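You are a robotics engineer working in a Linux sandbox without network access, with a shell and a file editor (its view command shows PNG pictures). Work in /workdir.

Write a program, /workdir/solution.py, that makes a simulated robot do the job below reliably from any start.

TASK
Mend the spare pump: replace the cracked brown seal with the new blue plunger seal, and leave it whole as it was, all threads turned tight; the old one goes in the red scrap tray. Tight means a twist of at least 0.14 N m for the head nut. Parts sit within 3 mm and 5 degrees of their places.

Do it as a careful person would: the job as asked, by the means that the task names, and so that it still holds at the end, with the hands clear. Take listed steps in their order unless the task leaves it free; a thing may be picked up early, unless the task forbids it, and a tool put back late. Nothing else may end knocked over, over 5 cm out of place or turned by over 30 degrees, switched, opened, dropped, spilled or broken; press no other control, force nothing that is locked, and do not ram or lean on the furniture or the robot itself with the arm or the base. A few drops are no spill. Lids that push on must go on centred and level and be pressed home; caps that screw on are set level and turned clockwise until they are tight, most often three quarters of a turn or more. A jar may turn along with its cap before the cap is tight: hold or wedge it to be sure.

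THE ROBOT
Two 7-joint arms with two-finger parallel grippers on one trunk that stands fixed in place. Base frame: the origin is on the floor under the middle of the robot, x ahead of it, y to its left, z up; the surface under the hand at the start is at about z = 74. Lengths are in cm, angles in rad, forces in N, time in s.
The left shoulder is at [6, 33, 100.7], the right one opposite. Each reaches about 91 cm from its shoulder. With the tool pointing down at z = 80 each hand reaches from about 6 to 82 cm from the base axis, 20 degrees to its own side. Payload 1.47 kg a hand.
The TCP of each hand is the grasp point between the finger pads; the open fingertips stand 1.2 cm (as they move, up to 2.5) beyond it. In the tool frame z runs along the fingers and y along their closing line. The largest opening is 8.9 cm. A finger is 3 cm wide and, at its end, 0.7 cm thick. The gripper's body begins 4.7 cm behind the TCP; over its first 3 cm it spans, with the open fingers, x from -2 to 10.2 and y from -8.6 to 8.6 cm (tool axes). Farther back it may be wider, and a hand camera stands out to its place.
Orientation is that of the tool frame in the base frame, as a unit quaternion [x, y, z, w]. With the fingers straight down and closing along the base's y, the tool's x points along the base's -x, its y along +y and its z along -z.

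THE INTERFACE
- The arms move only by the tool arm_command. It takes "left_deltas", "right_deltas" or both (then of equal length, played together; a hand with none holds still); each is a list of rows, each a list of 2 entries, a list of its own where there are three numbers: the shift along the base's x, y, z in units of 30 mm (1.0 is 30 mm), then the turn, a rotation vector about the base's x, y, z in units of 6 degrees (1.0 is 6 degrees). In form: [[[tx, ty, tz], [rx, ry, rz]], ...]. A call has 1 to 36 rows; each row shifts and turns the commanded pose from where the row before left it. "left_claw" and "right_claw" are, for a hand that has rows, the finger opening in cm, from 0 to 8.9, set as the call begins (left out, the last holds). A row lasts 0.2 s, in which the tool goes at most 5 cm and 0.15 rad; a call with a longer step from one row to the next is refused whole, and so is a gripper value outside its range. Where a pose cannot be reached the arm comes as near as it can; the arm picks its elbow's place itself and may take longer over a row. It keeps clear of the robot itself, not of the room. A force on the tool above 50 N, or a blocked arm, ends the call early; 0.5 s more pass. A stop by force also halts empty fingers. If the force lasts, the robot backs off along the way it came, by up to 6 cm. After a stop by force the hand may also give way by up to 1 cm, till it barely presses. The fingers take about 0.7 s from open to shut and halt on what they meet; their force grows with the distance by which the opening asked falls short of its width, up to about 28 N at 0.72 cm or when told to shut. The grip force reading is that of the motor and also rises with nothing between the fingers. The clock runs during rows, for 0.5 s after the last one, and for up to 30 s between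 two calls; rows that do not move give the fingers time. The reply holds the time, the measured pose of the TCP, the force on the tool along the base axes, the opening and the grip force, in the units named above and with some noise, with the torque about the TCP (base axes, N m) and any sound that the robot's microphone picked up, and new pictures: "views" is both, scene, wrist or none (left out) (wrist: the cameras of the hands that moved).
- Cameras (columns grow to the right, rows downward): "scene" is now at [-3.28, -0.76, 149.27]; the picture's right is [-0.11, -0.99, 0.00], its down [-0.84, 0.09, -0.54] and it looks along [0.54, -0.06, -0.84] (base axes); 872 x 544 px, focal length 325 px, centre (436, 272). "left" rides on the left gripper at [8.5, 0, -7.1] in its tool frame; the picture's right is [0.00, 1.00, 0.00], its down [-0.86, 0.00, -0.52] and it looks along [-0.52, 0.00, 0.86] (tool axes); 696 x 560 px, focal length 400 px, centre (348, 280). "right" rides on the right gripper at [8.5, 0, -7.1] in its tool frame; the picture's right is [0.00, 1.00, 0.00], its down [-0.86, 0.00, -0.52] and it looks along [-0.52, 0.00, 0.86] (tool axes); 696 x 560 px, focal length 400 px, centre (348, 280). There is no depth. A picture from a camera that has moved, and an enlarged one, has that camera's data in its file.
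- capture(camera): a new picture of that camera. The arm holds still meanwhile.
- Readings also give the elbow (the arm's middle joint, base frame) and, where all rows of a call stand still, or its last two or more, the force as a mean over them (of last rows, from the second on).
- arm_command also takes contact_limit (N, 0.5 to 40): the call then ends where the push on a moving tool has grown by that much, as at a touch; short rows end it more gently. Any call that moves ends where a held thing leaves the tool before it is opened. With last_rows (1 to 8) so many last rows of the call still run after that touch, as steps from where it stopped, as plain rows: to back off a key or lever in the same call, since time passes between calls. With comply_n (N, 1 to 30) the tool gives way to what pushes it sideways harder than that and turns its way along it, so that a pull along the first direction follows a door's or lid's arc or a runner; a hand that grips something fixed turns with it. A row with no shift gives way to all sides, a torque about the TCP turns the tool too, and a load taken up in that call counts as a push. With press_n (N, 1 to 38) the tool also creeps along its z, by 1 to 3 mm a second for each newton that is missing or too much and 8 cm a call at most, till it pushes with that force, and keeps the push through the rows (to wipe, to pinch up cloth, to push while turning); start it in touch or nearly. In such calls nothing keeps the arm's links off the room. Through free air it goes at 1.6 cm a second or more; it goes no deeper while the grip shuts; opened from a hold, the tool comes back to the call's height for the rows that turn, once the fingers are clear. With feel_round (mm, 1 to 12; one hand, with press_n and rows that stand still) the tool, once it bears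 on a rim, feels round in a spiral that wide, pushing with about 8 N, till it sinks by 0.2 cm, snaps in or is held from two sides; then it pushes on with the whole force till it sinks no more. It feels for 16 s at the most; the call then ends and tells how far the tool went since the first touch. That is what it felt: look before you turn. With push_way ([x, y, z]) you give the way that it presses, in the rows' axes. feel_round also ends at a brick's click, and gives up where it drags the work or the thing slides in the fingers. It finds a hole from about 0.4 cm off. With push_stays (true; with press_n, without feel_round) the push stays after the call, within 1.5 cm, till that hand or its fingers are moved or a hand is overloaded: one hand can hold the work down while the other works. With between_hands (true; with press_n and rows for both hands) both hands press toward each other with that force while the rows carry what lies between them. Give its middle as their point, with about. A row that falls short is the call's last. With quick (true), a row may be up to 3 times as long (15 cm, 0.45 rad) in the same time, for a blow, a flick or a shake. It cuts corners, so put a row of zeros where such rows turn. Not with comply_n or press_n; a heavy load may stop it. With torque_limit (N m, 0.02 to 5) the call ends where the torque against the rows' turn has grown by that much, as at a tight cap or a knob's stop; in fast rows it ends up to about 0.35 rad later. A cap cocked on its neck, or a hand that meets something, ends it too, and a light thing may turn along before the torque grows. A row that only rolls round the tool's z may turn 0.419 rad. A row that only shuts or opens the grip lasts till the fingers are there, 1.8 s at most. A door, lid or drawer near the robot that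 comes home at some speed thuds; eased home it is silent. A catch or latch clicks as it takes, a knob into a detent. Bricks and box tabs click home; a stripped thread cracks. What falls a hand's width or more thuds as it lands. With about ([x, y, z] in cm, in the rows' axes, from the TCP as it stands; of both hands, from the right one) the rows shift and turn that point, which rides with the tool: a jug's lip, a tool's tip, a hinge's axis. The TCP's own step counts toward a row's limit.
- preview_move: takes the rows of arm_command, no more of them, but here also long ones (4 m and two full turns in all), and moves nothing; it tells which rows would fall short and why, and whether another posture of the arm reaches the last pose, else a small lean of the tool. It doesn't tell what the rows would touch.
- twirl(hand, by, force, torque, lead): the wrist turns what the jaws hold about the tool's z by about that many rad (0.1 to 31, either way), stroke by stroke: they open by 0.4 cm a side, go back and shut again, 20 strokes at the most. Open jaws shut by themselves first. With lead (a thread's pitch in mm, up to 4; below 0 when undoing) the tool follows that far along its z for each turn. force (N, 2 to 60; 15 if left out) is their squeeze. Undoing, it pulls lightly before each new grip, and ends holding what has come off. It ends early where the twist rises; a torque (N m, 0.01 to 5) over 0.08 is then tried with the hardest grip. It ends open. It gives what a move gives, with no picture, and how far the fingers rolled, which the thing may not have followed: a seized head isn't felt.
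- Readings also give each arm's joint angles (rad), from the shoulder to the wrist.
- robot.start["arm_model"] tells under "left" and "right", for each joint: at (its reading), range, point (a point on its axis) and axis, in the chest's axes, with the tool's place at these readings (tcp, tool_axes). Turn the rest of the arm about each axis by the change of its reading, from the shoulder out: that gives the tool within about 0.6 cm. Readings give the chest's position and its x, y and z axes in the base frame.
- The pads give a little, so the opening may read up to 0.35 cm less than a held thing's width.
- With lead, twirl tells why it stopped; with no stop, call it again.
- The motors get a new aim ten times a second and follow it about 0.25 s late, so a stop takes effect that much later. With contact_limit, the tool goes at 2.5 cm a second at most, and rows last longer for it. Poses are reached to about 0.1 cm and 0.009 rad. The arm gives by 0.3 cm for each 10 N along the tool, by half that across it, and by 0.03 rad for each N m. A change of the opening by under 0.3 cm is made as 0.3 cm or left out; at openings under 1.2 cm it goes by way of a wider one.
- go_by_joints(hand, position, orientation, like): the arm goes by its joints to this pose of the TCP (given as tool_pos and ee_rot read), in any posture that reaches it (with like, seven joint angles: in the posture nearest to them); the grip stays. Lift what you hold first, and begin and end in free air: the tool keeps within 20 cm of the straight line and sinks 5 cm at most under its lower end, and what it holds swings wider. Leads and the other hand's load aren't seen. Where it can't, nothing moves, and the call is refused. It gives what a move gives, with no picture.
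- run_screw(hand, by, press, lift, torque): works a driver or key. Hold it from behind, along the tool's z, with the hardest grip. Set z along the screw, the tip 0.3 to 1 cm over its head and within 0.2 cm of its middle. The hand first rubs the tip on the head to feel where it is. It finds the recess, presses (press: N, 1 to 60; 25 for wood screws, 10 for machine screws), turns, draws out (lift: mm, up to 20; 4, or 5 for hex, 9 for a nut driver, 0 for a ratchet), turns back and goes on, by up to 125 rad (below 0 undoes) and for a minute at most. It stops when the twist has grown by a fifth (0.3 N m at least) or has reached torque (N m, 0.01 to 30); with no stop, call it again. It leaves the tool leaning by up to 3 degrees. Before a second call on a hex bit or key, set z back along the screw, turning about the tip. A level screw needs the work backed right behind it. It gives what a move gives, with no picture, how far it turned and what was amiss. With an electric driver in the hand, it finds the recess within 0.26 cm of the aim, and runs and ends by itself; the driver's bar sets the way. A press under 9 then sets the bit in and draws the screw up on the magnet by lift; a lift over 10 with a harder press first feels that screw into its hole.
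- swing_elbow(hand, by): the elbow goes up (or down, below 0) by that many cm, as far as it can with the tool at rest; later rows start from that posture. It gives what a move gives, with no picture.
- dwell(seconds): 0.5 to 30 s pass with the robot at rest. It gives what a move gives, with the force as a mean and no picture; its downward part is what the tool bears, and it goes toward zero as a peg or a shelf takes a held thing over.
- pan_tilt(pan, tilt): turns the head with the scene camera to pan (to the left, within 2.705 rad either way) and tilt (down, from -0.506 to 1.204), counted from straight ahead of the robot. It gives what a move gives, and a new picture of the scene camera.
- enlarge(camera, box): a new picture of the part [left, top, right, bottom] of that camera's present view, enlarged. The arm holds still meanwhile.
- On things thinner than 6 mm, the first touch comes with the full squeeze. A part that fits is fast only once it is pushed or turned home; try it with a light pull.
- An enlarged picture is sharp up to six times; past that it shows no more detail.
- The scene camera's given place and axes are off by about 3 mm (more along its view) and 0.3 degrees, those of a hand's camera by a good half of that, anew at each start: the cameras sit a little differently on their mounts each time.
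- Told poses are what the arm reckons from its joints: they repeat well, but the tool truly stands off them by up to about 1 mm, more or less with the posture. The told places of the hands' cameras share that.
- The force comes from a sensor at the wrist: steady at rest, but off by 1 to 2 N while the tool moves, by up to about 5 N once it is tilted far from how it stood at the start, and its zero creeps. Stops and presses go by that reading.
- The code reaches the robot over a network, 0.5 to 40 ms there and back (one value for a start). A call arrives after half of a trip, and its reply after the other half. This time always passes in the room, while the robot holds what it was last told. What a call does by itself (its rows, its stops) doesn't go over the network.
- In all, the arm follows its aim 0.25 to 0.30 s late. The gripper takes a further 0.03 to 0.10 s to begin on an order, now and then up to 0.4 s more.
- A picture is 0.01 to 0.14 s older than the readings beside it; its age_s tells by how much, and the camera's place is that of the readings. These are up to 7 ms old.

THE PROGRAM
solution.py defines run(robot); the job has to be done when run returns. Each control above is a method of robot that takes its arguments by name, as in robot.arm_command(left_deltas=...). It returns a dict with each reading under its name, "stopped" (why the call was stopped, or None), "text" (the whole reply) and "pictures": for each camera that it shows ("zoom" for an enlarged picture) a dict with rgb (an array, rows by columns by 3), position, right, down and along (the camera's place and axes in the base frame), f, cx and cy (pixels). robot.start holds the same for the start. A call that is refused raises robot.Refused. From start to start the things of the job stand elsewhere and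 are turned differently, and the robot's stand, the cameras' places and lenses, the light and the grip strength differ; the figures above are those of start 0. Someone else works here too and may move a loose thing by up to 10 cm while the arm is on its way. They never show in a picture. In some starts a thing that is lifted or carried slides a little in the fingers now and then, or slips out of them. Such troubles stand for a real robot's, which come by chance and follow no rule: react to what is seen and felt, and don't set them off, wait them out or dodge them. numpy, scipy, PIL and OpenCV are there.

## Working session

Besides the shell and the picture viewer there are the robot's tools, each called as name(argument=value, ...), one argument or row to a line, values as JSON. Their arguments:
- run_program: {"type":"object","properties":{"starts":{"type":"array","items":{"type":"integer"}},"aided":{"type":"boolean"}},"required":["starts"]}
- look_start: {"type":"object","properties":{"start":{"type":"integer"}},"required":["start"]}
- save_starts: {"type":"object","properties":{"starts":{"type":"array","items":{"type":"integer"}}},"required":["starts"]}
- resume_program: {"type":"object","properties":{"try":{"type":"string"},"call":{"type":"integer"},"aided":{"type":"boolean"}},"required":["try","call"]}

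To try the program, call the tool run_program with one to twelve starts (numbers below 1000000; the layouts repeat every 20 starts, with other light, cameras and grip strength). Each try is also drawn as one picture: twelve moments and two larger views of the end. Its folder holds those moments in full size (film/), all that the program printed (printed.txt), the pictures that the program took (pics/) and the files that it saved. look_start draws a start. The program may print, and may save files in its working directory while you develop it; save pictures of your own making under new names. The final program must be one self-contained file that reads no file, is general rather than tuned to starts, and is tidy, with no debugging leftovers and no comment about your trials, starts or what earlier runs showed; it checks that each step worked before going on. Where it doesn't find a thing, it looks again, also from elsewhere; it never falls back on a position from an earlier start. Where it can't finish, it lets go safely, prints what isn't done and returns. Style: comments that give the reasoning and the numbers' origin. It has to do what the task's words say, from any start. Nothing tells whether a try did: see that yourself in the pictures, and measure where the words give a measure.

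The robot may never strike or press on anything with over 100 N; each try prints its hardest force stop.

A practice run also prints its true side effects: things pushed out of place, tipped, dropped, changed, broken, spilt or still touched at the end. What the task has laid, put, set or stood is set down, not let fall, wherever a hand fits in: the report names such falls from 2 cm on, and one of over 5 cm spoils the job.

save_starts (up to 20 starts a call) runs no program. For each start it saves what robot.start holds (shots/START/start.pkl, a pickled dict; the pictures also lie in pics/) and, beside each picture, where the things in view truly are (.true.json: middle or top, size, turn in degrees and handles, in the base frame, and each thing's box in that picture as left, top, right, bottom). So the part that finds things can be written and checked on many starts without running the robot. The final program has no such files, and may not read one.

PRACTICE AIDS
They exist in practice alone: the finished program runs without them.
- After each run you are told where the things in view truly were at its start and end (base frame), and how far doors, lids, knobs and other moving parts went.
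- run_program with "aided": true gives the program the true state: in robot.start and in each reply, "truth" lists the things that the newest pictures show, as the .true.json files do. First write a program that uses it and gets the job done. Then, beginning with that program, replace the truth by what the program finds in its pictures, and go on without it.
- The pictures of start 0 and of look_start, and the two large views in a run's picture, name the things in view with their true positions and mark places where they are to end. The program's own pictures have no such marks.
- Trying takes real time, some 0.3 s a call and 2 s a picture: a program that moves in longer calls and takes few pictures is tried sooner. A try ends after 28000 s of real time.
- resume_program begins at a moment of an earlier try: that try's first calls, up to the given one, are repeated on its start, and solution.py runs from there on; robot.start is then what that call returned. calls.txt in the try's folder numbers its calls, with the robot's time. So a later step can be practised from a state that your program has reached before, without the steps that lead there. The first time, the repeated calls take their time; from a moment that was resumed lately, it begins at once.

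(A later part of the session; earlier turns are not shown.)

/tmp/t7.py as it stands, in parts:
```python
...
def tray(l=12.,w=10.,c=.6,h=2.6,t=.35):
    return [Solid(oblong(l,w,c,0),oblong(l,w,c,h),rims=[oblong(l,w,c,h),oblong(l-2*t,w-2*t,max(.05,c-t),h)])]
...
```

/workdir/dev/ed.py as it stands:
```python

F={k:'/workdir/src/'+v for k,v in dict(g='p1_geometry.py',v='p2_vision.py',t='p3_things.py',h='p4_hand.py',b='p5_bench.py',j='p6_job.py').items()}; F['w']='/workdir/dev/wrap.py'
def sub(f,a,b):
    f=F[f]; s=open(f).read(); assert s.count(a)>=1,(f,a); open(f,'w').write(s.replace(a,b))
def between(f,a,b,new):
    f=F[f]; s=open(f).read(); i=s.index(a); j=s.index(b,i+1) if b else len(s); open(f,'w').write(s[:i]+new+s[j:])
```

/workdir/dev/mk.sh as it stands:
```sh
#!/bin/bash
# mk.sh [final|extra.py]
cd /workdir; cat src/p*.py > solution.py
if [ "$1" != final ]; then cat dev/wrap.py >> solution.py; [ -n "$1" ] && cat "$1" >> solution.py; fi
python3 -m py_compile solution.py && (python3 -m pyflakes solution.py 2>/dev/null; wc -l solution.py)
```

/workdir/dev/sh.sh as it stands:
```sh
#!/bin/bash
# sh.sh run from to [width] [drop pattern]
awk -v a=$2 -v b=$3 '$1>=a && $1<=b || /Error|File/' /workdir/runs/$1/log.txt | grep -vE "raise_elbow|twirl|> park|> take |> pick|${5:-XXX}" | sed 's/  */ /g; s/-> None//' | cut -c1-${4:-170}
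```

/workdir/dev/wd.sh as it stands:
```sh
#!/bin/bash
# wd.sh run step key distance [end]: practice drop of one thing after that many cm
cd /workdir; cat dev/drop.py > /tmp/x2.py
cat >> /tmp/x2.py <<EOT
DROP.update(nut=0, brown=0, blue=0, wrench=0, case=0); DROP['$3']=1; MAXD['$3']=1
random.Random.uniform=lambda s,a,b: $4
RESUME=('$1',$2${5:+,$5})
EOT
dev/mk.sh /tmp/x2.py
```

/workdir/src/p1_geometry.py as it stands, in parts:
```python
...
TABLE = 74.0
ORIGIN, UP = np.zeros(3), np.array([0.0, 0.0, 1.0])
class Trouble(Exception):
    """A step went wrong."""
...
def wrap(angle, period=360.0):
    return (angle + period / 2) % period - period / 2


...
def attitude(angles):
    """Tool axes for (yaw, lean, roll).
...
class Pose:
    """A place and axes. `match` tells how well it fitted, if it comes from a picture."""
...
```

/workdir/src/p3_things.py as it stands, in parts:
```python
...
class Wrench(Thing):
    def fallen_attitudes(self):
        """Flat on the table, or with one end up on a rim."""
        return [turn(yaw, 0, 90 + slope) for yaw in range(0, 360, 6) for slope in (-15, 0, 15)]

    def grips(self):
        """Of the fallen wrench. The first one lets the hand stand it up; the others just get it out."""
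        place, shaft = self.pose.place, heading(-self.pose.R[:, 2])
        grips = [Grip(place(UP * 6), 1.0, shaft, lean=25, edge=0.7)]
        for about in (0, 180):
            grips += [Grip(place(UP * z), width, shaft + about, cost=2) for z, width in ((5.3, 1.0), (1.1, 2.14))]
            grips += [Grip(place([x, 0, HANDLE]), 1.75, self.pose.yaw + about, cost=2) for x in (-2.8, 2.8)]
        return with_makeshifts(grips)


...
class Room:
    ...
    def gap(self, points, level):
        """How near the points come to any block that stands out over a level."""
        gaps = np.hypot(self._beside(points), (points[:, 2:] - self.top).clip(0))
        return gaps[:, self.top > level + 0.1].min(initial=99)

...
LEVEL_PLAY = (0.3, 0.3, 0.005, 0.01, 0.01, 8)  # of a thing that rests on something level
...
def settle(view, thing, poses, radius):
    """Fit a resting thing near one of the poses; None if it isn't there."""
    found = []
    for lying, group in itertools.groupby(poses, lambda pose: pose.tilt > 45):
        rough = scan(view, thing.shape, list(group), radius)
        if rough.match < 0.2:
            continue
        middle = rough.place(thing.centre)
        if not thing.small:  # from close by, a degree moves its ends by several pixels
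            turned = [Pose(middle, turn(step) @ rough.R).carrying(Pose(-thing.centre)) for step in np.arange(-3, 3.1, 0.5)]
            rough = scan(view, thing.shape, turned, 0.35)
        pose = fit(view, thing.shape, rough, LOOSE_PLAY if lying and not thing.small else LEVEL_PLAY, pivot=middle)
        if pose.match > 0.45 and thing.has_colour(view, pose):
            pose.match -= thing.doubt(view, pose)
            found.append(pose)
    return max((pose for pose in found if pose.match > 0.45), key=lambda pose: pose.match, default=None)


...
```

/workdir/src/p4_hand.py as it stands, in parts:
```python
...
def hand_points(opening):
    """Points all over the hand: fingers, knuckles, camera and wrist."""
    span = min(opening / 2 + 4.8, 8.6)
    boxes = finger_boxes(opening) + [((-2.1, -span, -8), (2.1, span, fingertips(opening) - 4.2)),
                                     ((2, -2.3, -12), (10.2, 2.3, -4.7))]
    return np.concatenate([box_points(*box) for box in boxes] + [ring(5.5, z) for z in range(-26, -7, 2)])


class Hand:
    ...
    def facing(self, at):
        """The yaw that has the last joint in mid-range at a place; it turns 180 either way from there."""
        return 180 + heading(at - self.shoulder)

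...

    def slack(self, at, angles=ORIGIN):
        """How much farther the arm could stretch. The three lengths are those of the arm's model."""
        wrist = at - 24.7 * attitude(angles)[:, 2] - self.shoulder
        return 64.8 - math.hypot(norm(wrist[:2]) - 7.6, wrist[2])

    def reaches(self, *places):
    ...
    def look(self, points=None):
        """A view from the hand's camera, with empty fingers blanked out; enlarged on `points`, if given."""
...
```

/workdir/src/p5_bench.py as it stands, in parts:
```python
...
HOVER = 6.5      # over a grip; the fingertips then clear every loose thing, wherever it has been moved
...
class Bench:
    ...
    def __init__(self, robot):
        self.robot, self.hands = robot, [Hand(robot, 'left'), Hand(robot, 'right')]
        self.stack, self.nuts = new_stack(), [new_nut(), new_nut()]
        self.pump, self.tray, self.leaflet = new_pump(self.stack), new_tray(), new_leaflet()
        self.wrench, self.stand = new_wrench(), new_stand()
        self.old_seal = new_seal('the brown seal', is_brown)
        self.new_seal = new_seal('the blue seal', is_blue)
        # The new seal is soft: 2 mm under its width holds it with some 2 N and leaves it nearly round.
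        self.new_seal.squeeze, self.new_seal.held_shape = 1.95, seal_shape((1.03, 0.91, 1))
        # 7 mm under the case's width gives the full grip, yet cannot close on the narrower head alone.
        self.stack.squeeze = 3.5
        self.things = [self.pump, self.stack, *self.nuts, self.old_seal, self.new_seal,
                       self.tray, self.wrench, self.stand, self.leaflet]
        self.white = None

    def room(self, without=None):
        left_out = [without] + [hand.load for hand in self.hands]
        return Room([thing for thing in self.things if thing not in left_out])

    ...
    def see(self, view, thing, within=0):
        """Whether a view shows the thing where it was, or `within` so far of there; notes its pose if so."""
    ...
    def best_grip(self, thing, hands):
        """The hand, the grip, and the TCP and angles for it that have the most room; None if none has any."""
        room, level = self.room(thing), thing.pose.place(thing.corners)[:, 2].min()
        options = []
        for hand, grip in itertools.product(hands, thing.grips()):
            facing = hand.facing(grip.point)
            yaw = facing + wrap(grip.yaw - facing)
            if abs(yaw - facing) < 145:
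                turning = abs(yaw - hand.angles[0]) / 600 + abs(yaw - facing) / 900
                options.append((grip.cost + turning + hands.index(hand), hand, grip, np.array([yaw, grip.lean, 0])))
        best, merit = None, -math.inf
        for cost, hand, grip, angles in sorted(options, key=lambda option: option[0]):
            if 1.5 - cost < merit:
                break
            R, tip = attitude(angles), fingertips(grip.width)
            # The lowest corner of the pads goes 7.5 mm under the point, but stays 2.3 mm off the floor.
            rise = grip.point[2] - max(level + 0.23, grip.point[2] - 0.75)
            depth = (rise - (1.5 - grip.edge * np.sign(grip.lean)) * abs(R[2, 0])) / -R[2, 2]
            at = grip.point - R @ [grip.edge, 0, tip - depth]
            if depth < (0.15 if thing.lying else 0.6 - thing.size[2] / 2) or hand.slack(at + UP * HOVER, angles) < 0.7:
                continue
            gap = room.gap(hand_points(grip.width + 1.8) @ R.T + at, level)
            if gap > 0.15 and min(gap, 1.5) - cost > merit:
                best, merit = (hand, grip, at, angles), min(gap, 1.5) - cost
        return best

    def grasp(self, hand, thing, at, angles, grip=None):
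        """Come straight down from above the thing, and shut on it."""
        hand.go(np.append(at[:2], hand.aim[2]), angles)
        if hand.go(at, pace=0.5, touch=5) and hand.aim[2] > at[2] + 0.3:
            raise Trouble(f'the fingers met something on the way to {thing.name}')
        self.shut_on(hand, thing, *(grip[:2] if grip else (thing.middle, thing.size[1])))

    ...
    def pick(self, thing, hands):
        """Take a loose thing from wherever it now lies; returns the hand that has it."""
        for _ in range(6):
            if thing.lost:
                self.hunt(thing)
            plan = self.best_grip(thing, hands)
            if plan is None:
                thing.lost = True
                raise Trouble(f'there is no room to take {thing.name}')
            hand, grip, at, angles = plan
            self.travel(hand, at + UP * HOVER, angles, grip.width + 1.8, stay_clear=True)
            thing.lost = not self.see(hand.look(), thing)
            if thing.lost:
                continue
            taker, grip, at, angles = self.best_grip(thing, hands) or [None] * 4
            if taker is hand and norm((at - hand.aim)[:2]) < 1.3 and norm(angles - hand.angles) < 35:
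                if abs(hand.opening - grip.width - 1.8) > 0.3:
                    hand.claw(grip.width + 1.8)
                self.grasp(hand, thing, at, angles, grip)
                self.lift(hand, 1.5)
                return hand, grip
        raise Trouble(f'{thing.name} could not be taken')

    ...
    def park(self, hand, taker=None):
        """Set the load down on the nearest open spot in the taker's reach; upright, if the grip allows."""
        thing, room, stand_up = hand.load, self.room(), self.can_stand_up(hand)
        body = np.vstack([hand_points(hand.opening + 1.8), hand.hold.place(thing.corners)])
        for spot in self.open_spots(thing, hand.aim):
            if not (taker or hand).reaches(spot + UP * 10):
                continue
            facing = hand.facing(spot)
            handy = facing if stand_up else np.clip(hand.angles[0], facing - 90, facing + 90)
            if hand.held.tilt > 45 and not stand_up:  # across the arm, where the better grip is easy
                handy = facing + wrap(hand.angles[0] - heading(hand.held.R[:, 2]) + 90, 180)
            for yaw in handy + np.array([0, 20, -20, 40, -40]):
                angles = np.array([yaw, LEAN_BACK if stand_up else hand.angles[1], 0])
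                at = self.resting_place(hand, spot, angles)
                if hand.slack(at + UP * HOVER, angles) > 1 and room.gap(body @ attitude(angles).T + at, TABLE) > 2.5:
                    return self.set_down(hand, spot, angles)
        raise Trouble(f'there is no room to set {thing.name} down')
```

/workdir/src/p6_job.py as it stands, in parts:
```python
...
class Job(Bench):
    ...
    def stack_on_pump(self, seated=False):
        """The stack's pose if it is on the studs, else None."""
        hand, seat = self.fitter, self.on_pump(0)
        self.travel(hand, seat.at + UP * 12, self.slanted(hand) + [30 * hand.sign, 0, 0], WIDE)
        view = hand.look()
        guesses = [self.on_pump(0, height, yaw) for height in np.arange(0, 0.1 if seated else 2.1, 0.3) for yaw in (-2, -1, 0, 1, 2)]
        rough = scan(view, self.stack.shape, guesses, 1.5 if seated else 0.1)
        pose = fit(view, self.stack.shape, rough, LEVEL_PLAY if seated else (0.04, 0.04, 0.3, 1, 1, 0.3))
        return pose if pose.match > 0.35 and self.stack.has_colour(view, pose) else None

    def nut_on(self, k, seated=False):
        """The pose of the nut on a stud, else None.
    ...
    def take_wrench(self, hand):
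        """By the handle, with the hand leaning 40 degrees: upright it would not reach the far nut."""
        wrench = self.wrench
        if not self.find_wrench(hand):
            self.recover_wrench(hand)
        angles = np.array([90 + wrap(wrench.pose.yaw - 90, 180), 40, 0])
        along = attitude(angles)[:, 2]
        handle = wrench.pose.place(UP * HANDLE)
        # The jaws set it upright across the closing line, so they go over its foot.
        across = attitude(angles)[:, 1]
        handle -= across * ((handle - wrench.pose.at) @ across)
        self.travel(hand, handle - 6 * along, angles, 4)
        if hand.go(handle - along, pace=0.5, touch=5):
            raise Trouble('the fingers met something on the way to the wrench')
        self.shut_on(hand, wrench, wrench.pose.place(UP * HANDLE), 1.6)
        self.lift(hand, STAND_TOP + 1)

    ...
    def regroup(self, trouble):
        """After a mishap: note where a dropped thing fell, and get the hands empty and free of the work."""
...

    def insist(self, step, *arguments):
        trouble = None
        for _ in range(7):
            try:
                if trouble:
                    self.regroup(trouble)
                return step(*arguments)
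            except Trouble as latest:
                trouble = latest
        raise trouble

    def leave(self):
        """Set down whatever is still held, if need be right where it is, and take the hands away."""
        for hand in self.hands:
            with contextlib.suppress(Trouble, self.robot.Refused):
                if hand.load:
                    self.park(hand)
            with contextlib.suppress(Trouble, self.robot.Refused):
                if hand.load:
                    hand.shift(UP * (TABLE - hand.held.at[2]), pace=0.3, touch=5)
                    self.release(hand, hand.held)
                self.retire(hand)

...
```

View /workdir/runs/035_start11/film.png

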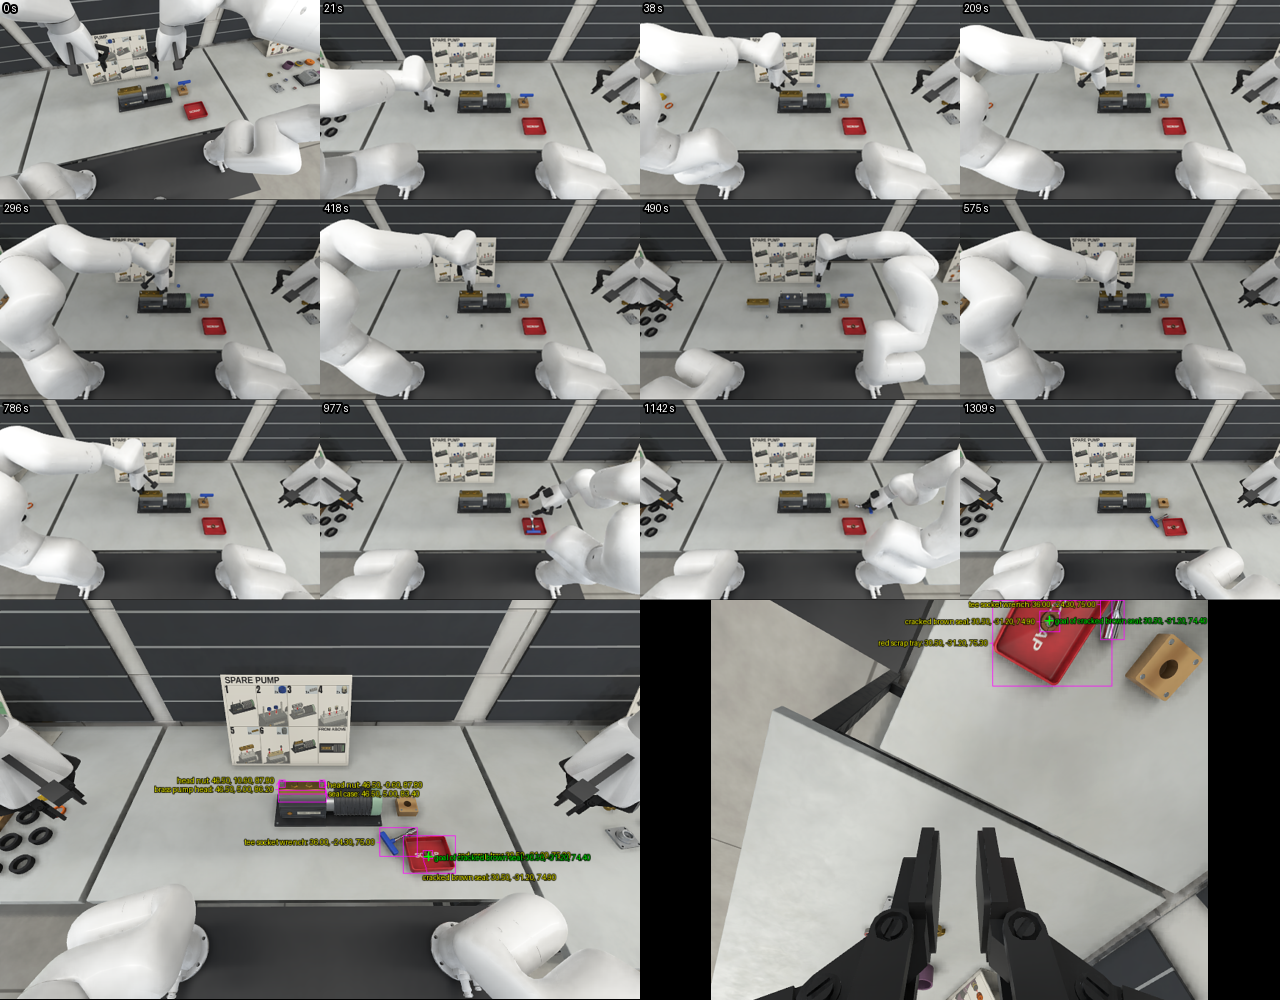

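```bash
cd /workdir && dev/sh.sh 035_start11 1122 1400 175 "best_grip|> tighten|> take_wrench|> regroup" | head -64
```

```text
 1140 . R to [ 43.24 -40.9 77.09] is [ 43.27 -40.81 77.04] [79.7 25. -0. ] F [-0.3 0.5 0.1] tw -0.02 
 1141 shut_on R wrench [ 43.29 -40.66 74.91] 1.00  hold P[-4.76 -0. 4.35] y-90.0 t66.8 m0.83 open 1.01 ERR [ 0.04 -0.02 -0.06] yaw -0 tilt 92
 1142 . R to [ 43.25 -40.88 78.58] is [ 43.24 -40.82 78.62] [79.7 25. -0. ] F [-0.7 0.1 -1.6] tw -0.02 
 1142 > set_down R [ 43.49 -40.06 74. ] [189.34 -65. 0. ]
 1155 . R to [ 41.43 -40.39 79.59] is [ 41.39 -40.35 80.28] [189.2 -65. -0.1] F [-0.3 -0.2 0. ] tw 0.08 TOUCH
 1156 PREVIEW right hand would fall short: row 2, 3 (row 2: the arm would meet the robot's body; short by 1.8 cm and 0.0 rad; no clear posture reaches the last pose from here;
 1157 PREVIEW right hand would fall short: row 3 (row 3: the arm would meet the robot's body; short by 2.0 cm and 0.0 rad; no clear posture reaches the last pose from here; it
 1157 !! set_down Stuck('the right hand cannot get there')
 1158 unwind  
 1164 SOUND ['heard: thud, thud']
 1164 unwind  
 1171 find_wrench R -> False P[ 47.09 -28.02 74. ] y90.0 t0.0 m0.96 P[ 43.29 -40.03 74.12] y99.3 t1.8 m0.83
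 1171 > recover_wrench R
 1171 > hunt wrench
 1175 see v17 wrench 60 -> True P[ 44.28 -33.57 74.79] y-156.1 t89.2 m0.71 ERR [ 0.19 -0.07 -0.14] yaw 1 tilt 92
 1187 see v18 wrench -> True P[ 44.09 -33.54 74.75] y-156.8 t89.6 m0.67 ERR [ 0.06 -0.01 -0.28] yaw 0 tilt 92
 1199 . R to [ 38.9 -25.51 76.58] is [ 38.89 -25.57 77.9 ] [203.2 0. 0. ] F [ 0.2 -0.4 0.4] tw 0.01 TOUCH
 1199 !! pick Trouble('the fingers met something on the way to the tee wrench')
 1207 find_wrench R -> False P[ 47.1 -27.99 73.99] y90.0 t0.0 m0.96 P[ 44.09 -33.54 74.75] y-156.8 t89.6 m0.67
 1207 > recover_wrench R
 1207 > hunt wrench
 1211 see v20 wrench 60 -> True P[ 44.16 -33.45 74.91] y-156.5 t89.2 m0.66 ERR [ 0.11 0.07 -0.16] yaw 1 tilt 92
 1218 see v21 wrench -> True P[ 44.06 -33.5 75.07] y-156.8 t87.4 m0.72 ERR [ 0.02 0.02 -0.16] yaw 0 tilt 92
 1231 . R to [ 38.86 -25.48 76.61] is [ 38.85 -25.47 77.95] [203.3 0. -0. ] F [0.1 0.1 0.5] tw 0.01 TOUCH
 1231 !! pick Trouble('the fingers met something on the way to the tee wrench')
 1238 find_wrench R -> False P[ 47.11 -28.02 73.99] y90.0 t0.0 m0.94 P[ 44.06 -33.5 75.07] y-156.8 t87.4 m0.72
 1238 > recover_wrench R
 1238 > hunt wrench
 1241 see v23 wrench 60 -> True P[ 44.13 -33.52 74.67] y-157.1 t87.9 m0.62 ERR [ 0.23 -0.08 -0.15] yaw -0 tilt 92
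 1248 see v24 wrench -> True P[ 44.22 -33.39 74.86] y-156.3 t88.6 m0.59 ERR [ 0.25 0.02 -0.01] yaw 1 tilt 92
 1260 . R to [ 38.5 -25.61 76.8 ] is [ 38.5 -25.55 77.86] [203.7 0.1 0. ] F [ 0.8 -0.1 -0.3] tw 0.02 TOUCH
 1260 !! pick Trouble('the fingers met something on the way to the tee wrench')
 1267 find_wrench R -> False P[ 47.11 -28.01 73.99] y90.1 t0.0 m0.97 P[ 44.22 -33.39 74.86] y-156.3 t88.6 m0.59
 1267 > recover_wrench R
 1267 > hunt wrench
 1271 see v26 wrench 60 -> True P[ 44.06 -33.48 74.61] y-159.1 t87.9 m0.68 ERR [ 0.23 0.03 -0.2 ] yaw -0 tilt 92
 1278 see v27 wrench -> True P[ 43.96 -33.48 75.08] y-159.3 t88.1 m0.67 ERR [ 0.14 0.03 -0.09] yaw -0 tilt 92
 1290 . R to [ 38. -25.66 76.69] is [ 38. -25.66 76.75] [200.7 -0. -0. ] F [ 0.8 -0.2 -0.4] tw 0.01 
 1291 shut_on R wrench [ 38. -25.66 74.92] 1.75  hold P[2.82 9.43 1.67] y-180.0 t90.0 m0.67 open 1.85 ERR [ 0.14 -0.07 0.08] yaw -0 tilt 92
 1292 . R to [ 38. -25.66 78.2 ] is [ 38.03 -25.67 78.23] [200.7 -0. -0. ] F [ 0.9 -0.1 -1.1] tw 0.02 
 1292 > set_down R [ 25.5 -16.05 74. ] [220.99 -0.01 0. ]
 1296 STOP arm_command stopped in row 5 (right hand): the held thing left the tool; the commanded pose is now the measured one
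 1296 !! set_down Dropped('the tee wrench slipped out of the fingers')
 1296 > set_down R [ 25.5 -16.05 74. ] [221.45 -0.04 0. ]
 1303 . R to [ 20.55 -14.71 76.14] is [ 20.58 -14.6 76.44] [221.3 -0.2 0. ] F [ 0.8 -0.3 1.3] tw 0.02 TOUCH
 1309 END cpu 131
```

```bash
cd /workdir && cat > /tmp/e.py <<'EOF'
exec(open('/workdir/dev/ed.py').read())
sub('t',"""    for lying, group in itertools.groupby(poses, lambda pose: pose.tilt > 45):
        rough""","""    for _, group in itertools.groupby(poses, lambda pose: round(pose.R[2, 2], 1)):
        rough""")
sub('t',"LOOSE_PLAY if lying and not thing.small else LEVEL_PLAY","LOOSE_PLAY if rough.tilt > 45 and not thing.small else LEVEL_PLAY")
sub('t',"for yaw in range(0, 360, 6) for slope in (-15, 0, 15)]","for slope in (0, -15, 15) for yaw in range(0, 360, 6)]")
sub('t',"self.pose.yaw + about, cost=2) for x in (-2.8, 2.8)]","self.pose.yaw + about, cost=3) for x in (-2.8, 2.8)]")
sub('h',"""    def slack(self, at, angles=ORIGIN):
        \"\"\"How much farther the arm could stretch. The three lengths are those of the arm's model.\"\"\"
        wrist = at - 24.7 * attitude(angles)[:, 2] - self.shoulder
        return 64.8 - math.hypot(norm(wrist[:2]) - 7.6, wrist[2])
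""","""    def _wrist(self, at, angles):
        \"\"\"The wrist joint, from the shoulder. This length and those in `slack` are the arm model's.\"\"\"
        return at - 24.7 * attitude(angles)[:, 2] - self.shoulder

    def slack(self, at, angles=ORIGIN):
        \"\"\"How much farther the arm could stretch.\"\"\"
        wrist = self._wrist(at, angles)
        return 64.8 - math.hypot(norm(wrist[:2]) - 7.6, wrist[2])

    def cramped(self, at, angles):
        \"\"\"Whether the wrist would come so near the shoulder or the chest that the arm folds up.\"\"\"
        wrist = self._wrist(at, angles)
        return norm(wrist[:2]) < 24 or wrist[0] < 15
""")
sub('b',"for yaw in handy + np.array([0, 20, -20, 40, -40]):","for yaw in handy + np.array([0, 20, -20, 40, -40, 60, -60]):")
sub('b',"""                if hand.slack(at + UP * HOVER, angles) > 1 and room.gap(body @ attitude(angles).T + at, TABLE) > 2.5:
""","""                R = attitude(angles)
                handles = hand.slack(at + UP * HOVER, angles) > 1 and not hand.cramped(at - HOVER * R[:, 2], angles)
                if handles and room.gap(body @ R.T + at, TABLE) > 2.5:
""")
sub('b',"""        self.white = None

""","""        self.white = None
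        self.snags = []  # TCP poses at which the fingers met something unforeseen

""")
sub('b',"""            gap = room.gap(hand_points(grip.width + 1.8) @ R.T + at, level)
""","""            gap = room.gap(hand_points(grip.width + 1.8) @ R.T + at, level)
            cost += 2 * sum(norm(snag.at - at) < 1 and abs(snag.R[:, 1] @ R[:, 1]) > 0.97 for snag in self.snags)
""")
sub('b',"""            raise Trouble(f'the fingers met something on the way to {thing.name}')
""","""            self.snags.append(Pose(at, attitude(angles)))
            raise Trouble(f'the fingers met something on the way to {thing.name}')
""")
sub('b',"""            thing.lost = not self.see(hand.look(), thing)
            if thing.lost:
                continue
""","""            view = hand.look()
            thing.lost = not self.see(view, thing)
            if thing.lost:
                continue
            if norm(self.tray.middle - thing.middle) < 15:  # it may have been moved, too
                self.see(view, self.tray)
""")
sub('j',"""        angles = np.array([90 + wrap(wrench.pose.yaw - 90, 180), 40, 0])
""","""        handy = hand.facing(wrench.pose.at) - 55
        angles = np.array([handy + wrap(wrench.pose.yaw - handy, 180), 40, 0])
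""")
between('j','    def insist(','    def leave(','''    def insist(self, step, *arguments):
        for _ in range(7):
            try:
                return step(*arguments)
            except Trouble as first:
                trouble = first
            for _ in range(3):
                try:
                    self.regroup(trouble)
                    break
                except Trouble as further:
                    trouble = further
        raise trouble

''')
EOF
python3 /tmp/e.py && dev/wd.sh 032_start11 11 wrench 30
```

```text
1848 solution.py
```

resume_program(
  try="032_start11",
  call=261,
  aided=true,
)

```text
start 11: the program ran to its end; ended at 1415 s after 416 calls; force stops 0; side effects: none; picture: runs/036_start11/film.png
truly, at the start (base frame, cm): blue plunger seal middle [62.5, -13.5, 74.5], turned -10.0 degrees; seal case middle [46.5, 5.0, 83.4], turned -90.0 degrees; brass pump head middle [46.5, 5.0, 86.2], turned -90.0 degrees; head nut middle [46.5, 10.6, 87.8], turned -90.0 degrees; head nut middle [46.5, -0.6, 87.8], turned -90.0 degrees; red scrap tray top [31.0, -31.0, 74.4], turned -90.0 degrees; tee socket wrench middle [47.0, -28.0, 79.5], turned -90.0 degrees; red scrap tray middle [31.0, -31.0, 75.3], turned -90.0 degrees
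truly, at the end (base frame, cm): seal case middle [46.5, 5.0, 83.4], turned -90.0 degrees; brass pump head middle [46.5, 5.0, 86.2], turned -90.0 degrees; head nut middle [46.5, 10.6, 87.8], turned -111.0 degrees; head nut middle [46.5, -0.6, 87.8], turned -172.0 degrees; cracked brown seal middle [31.0, -31.0, 74.9], turned -87.0 degrees; red scrap tray top [31.0, -31.0, 74.4], turned -90.0 degrees; tee socket wrench middle [45.8, -27.6, 80.9], turned -114.0 degrees; red scrap tray middle [31.0, -31.0, 75.3], turned -90.0 degrees
Stopped, as the wrench is not to be made out in the fingers. Not done: putting the wrench back.
```

```bash
cd /workdir && dev/sh.sh 036_start11 970 1500 175 "> tighten|> take_wrench|> regroup" | head -70
```

```text
 970 . R to [ 47.12 -28.67 88.31] is [ 47.11 -28.65 88.34] [90.1 40.1 0. ] F [-1. 0. -1.2] tw -0.10 
 970 > dock R nut 18.40 60 0 1.60
 973 @@ DROP wrench pump-local [ 20.38 -12.96 4.28]
 976 !! dock Dropped('the tee wrench was let go')
 982 find_wrench R -> False P[ 47.1 -28. 74. ] y90.0 t0.0 m0.95 P[ 33.54 -15.43 74. ] y83.7 t0.0 m0.00
 982 > recover_wrench R
 982 > hunt wrench
 987 see v4 wrench 60 -> True P[ 33.66 -14.94 74. ] y84.9 t0.0 m0.74 ERR [0.06 0.06 0.05] yaw -0 tilt 0
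 1000 . R to [ 33.61 -15.58 84.19] is [ 33.66 -15.64 84.22] [84.9 40.1 0. ] F [-1.3 0.3 0.2] tw -0.11 
 1001 shut_on R wrench [ 33.66 -14.94 83.43] 1.60  hold P[ 6.06 -0. 8.26] y-180.0 t40.1 m0.74 open 1.60 ERR [ 0.12 0.05 -0.05] yaw 0 tilt 1
 1003 . R to [ 33.62 -15.59 87.95] is [ 33.63 -15.65 88.05] [84.9 40.1 0. ] F [-0.9 0.1 -1. ] tw -0.10 
 1003 > dock R nut 18.40 60 0 1.60
 1007 measure_wrench R v5  hold P[6.12 0.05 8.27] y-179.6 t40.4 m0.68 open 1.60 ERR [ 0.03 0.06 -0. ] yaw 0 tilt 0
 1009 > ease_down R P[46.51 -0.67 86.99] y76.5 t0.0 m0.00 1.60 0.05
 1010 . R to [46.37 -1.35 99.66] is [46.39 -1.32 99.67] [76.9 40.4 -0.2] F [-1. 0.3 -0.9] tw -0.11 
 1016 . R to [46.37 -1.35 96.98] is [46.39 -1.32 97.21] [76.9 40.5 -0.1] F [-0.8 -0.1 0.2] tw -0.07 TOUCH
 1018 . R to [46.5 -0.64 87.15] is [46.52 -0.6 87.13] [72.9 40.5 -0.2] F [-0.8 2.3 -0.2] tw 0.02 
 1019 . R to [46.51 -0.64 87.14] is [46.52 -0.6 87.1 ] [68.9 40.5 -0.2] F [ 0.3 2.7 -0.8] tw 0.20 
 1020 . R to [46.51 -0.63 87.14] is [46.51 -0.6 87.1 ] [65. 40.5 -0.2] F [-0.1 2.6 0.5] tw 0.24 
 1021 . R to [46.51 -0.63 87.13] is [46.51 -0.6 87.12] [61.1 40.5 -0.2] F [ 0.6 2.8 -0.4] tw 0.34 
 1022 . R to [46.51 -0.62 87.13] is [46.48 -0.61 87.14] [65.1 40.5 -0.2] F [-1. 1.2 -1.3] tw -0.07 
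 1024 . R to [ 46.23 -1.28 100.69] is [ 46.26 -1.28 100.66] [65.1 40.5 -0.2] F [-1. -0.2 -0.9] tw -0.08 
 1024 == step 12 call 319
 1024 > dock R nut 17.25 60 0 1.60
 1027 measure_wrench R v6  hold P[6.15 0.03 8.26] y-179.7 t40.6 m0.68 open 1.60 ERR [ 0.04 -0.05 -0.03] yaw -0 tilt 1
 1030 > ease_down R P[46.52 10.58 86.95] y78.1 t0.0 m0.00 1.60 0.05
 1031 . R to [46.39 9.89 99.62] is [46.42 9.89 99.57] [78.3 40.5 -0.1] F [-1.1 -0.2 -0.6] tw -0.09 
 1036 . R to [46.4 9.89 96.98] is [46.38 9.95 97.24] [78.3 40.5 -0.1] F [-0.5 0.4 0.1] tw -0.06 TOUCH
 1038 . R to [46.52 10.58 87.13] is [46.5 10.56 87.06] [74.3 40.5 -0.1] F [-0.9 0.2 -1.1] tw -0.11 
 1039 . R to [46.51 10.57 87.12] is [46.51 10.57 87.13] [70.4 40.5 -0.1] F [0.3 0.9 0.1] tw 0.18 
 1040 . R to [46.51 10.57 87.12] is [46.51 10.57 87.13] [66.5 40.4 -0.1] F [ 0.3 2.3 -0.9] tw 0.19 
 1042 . R to [46.51 10.57 87.13] is [46.52 10.6 87.14] [62.5 40.4 -0.2] F [ 1.1 3. -0.4] tw 0.27 
 1043 . R to [46.51 10.58 87.13] is [46.54 10.56 87.1 ] [66.5 40.5 -0.2] F [-1.1 -0.2 -1.2] tw -0.09 
 1045 . R to [ 46.25 9.94 100.7 ] is [ 46.2 9.93 100.66] [66.4 40.5 -0.2] F [-0.7 -0.1 -1. ] tw -0.06 
 1045 == step 13 call 337
 1045 > return_wrench
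 1045 > dock R stand 90.04 180 0.35 2.40
 1052 measure_wrench R v7  hold P[6.09 0.03 8.34] y-179.8 t40.0 m0.69 open 1.60 ERR [ 0.04 -0.03 -0.08] yaw 0 tilt 1
 1054 > ease_down R P[ 47.03 -28.11 74.34] y90.0 t0.0 m0.00 2.40 0.05
 1055 . R to [ 47.04 -28.8 87.85] is [ 47.06 -28.78 87.83] [90.2 40. -0.1] F [-0.5 0.2 0.3] tw -0.08 
 1057 . R to [ 47.05 -28.8 84.41] is [ 47.05 -28.79 87.82] [90.3 40.1 -0.2] F [-0.5 0.1 0.7] tw -0.03 TOUCH
 1062 . R to [ 47.02 -28.78 84.41] is [ 47.05 -28.79 87.81] [90.3 40. -0.2] F [-0.7 -0.4 0.1] tw -0.04 TOUCH
 1066 . R to [ 47.05 -28.83 84.47] is [ 47.09 -28.82 87.83] [90.2 40. -0. ] F [-0.8 0.3 0.2] tw -0.06 TOUCH
 1070 . R to [ 47.08 -28.76 84.43] is [ 47.08 -28.81 87.82] [90.2 39.9 -0. ] F [-0.8 -0.3 0. ] tw -0.06 TOUCH
 1074 . R to [ 46.98 -28.81 84.39] is [ 47.02 -28.8 87.81] [90.2 39.9 -0.1] F [-0.3 0. 0.2] tw -0.06 TOUCH
 1079 . R to [ 47.1 -28.83 84.43] is [ 47.07 -28.88 87.82] [90.1 40. -0. ] F [-1.3 0. -0.6] tw -0.05 TOUCH
 1083 . R to [ 47.02 -28.73 84.43] is [ 47.05 -28.8 87.85] [90.2 40. -0. ] F [-0.4 -0.8 -1. ] tw -0.05 TOUCH
 1087 . R to [ 47.01 -28.87 84.44] is [ 47.01 -28.86 87.81] [90.1 40. -0. ] F [-0.8 0.3 0.2] tw -0.09 TOUCH
 1092 . R to [ 47.13 -28.77 84.39] is [ 47.08 -28.79 87.81] [90.3 40. -0.1] F [-1.5 -0.9 -0.1] tw -0.03 TOUCH
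 1096 . R to [ 46.95 -28.76 84.42] is [ 47.03 -28.77 87.83] [90.2 39.9 -0.1] F [ 0. -0.4 -0.4] tw -0.09 TOUCH
 1100 . R to [ 47.09 -28.89 84.33] is [ 47.05 -28.91 87.8 ] [90.1 40. -0.1] F [-1. -0.3 0.2] tw -0.03 TOUCH
 1105 . R to [ 47.08 -28.69 84.39] is [ 47.06 -28.76 87.88] [90.1 39.9 -0.1] F [-1. -0.9 -0.5] tw -0.02 TOUCH
 1109 . R to [ 46.94 -28.85 84.41] is [ 47. -28.86 87.82] [90.2 40.1 -0.2] F [-0.7 0.1 0.3] tw -0.07 TOUCH
 1113 . R to [ 47.16 -28.82 84.44] is [ 47.13 -28.86 87.84] [90.2 40. 0. ] F [-1.3 -0.3 0.4] tw -0.03 TOUCH
 1117 . R to [ 46.98 -28.7 84.41] is [ 47.03 -28.74 87.88] [90.3 40. -0.1] F [ 0. -0.9 -0.4] tw -0.07 TOUCH
 1122 . R to [ 47.02 -28.92 84.43] is [ 47. -28.97 87.71] [90.1 40.1 -0. ] F [-0.9 0.1 -1.3] tw -0.07 TOUCH
 1126 . R to [ 47.15 -28.71 84.36] is [ 47.13 -28.76 87.91] [90.1 39.9 0. ] F [-1. -0.2 -0.3] tw -0.04 TOUCH
 1130 . R to [ 46.91 -28.8 84.4 ] is [ 46.96 -28.87 87.84] [90.3 40. -0.2] F [ 0. -0.3 0.6] tw -0.07 TOUCH
 1135 . R to [ 47.14 -28.9 84.37] is [ 47.09 -28.96 87.73] [90.2 40. -0. ] F [-1.4 -0.4 -0.7] tw -0.07 TOUCH
 1139 . R to [ 47.04 -28.66 84.38] is [ 47.08 -28.69 87.91] [90.3 39.9 -0.1] F [-0.9 -1.1 -0.6] tw -0.05 TOUCH
 1143 . R to [ 46.95 -28.91 84.42] is [ 46.99 -28.88 87.86] [90.3 40. -0.1] F [-1.1 0.8 0.2] tw -0.10 TOUCH
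 1147 . R to [ 47.19 -28.78 84.5 ] is [ 47.21 -28.82 87.91] [90.2 40. 0.1] F [-1.2 -0.1 -0.4] tw -0.04 TOUCH
 1152 . R to [ 46.92 -28.71 84.32] is [ 46.94 -28.77 87.91] [90.3 40. -0.2] F [-0.2 -0.5 -1.9] tw -0.14 TOUCH
 1156 . R to [ 47.07 -28.96 84.41] is [ 47.06 -28.91 87.82] [90.1 40. -0.1] F [-1.2 -0.2 -1. ] tw -0.07 TOUCH
 1160 . R to [ 47.13 -28.66 84.42] is [ 47.11 -28.7 87.98] [90.1 39.9 -0.1] F [-0.8 -0.4 -0.2] tw 0.00 TOUCH
 1165 . R to [ 46.89 -28.85 84.36] is [ 46.96 -28.89 87.87] [90.2 40. -0.1] F [-0.2 0.1 -0.4] tw -0.07 TOUCH
 1169 . R to [ 47.2 -28.87 84.46] is [ 47.21 -28.85 87.88] [90.2 39.9 0. ] F [-0.6 -0.1 -0.7] tw -0.03 TOUCH
 1173 . R to [ 46.97 -28.64 84.41] is [ 47.03 -28.7 87.93] [90.1 40. -0.1] F [-0.6 -1. -0.2] tw -0.02 TOUCH
 1178 . R to [ 46.98 -28.97 84.42] is [ 46.96 -29. 87.71] [90.3 40. -0.1] F [-0.4 -0.7 -1.2] tw -0.03 TOUCH
 1182 . R to [ 47.2 -28.71 84.35] is [ 47.16 -28.75 87.94] [90.3 39.9 -0. ] F [-2.1 -0.8 -0.7] tw -0.02 TOUCH
```

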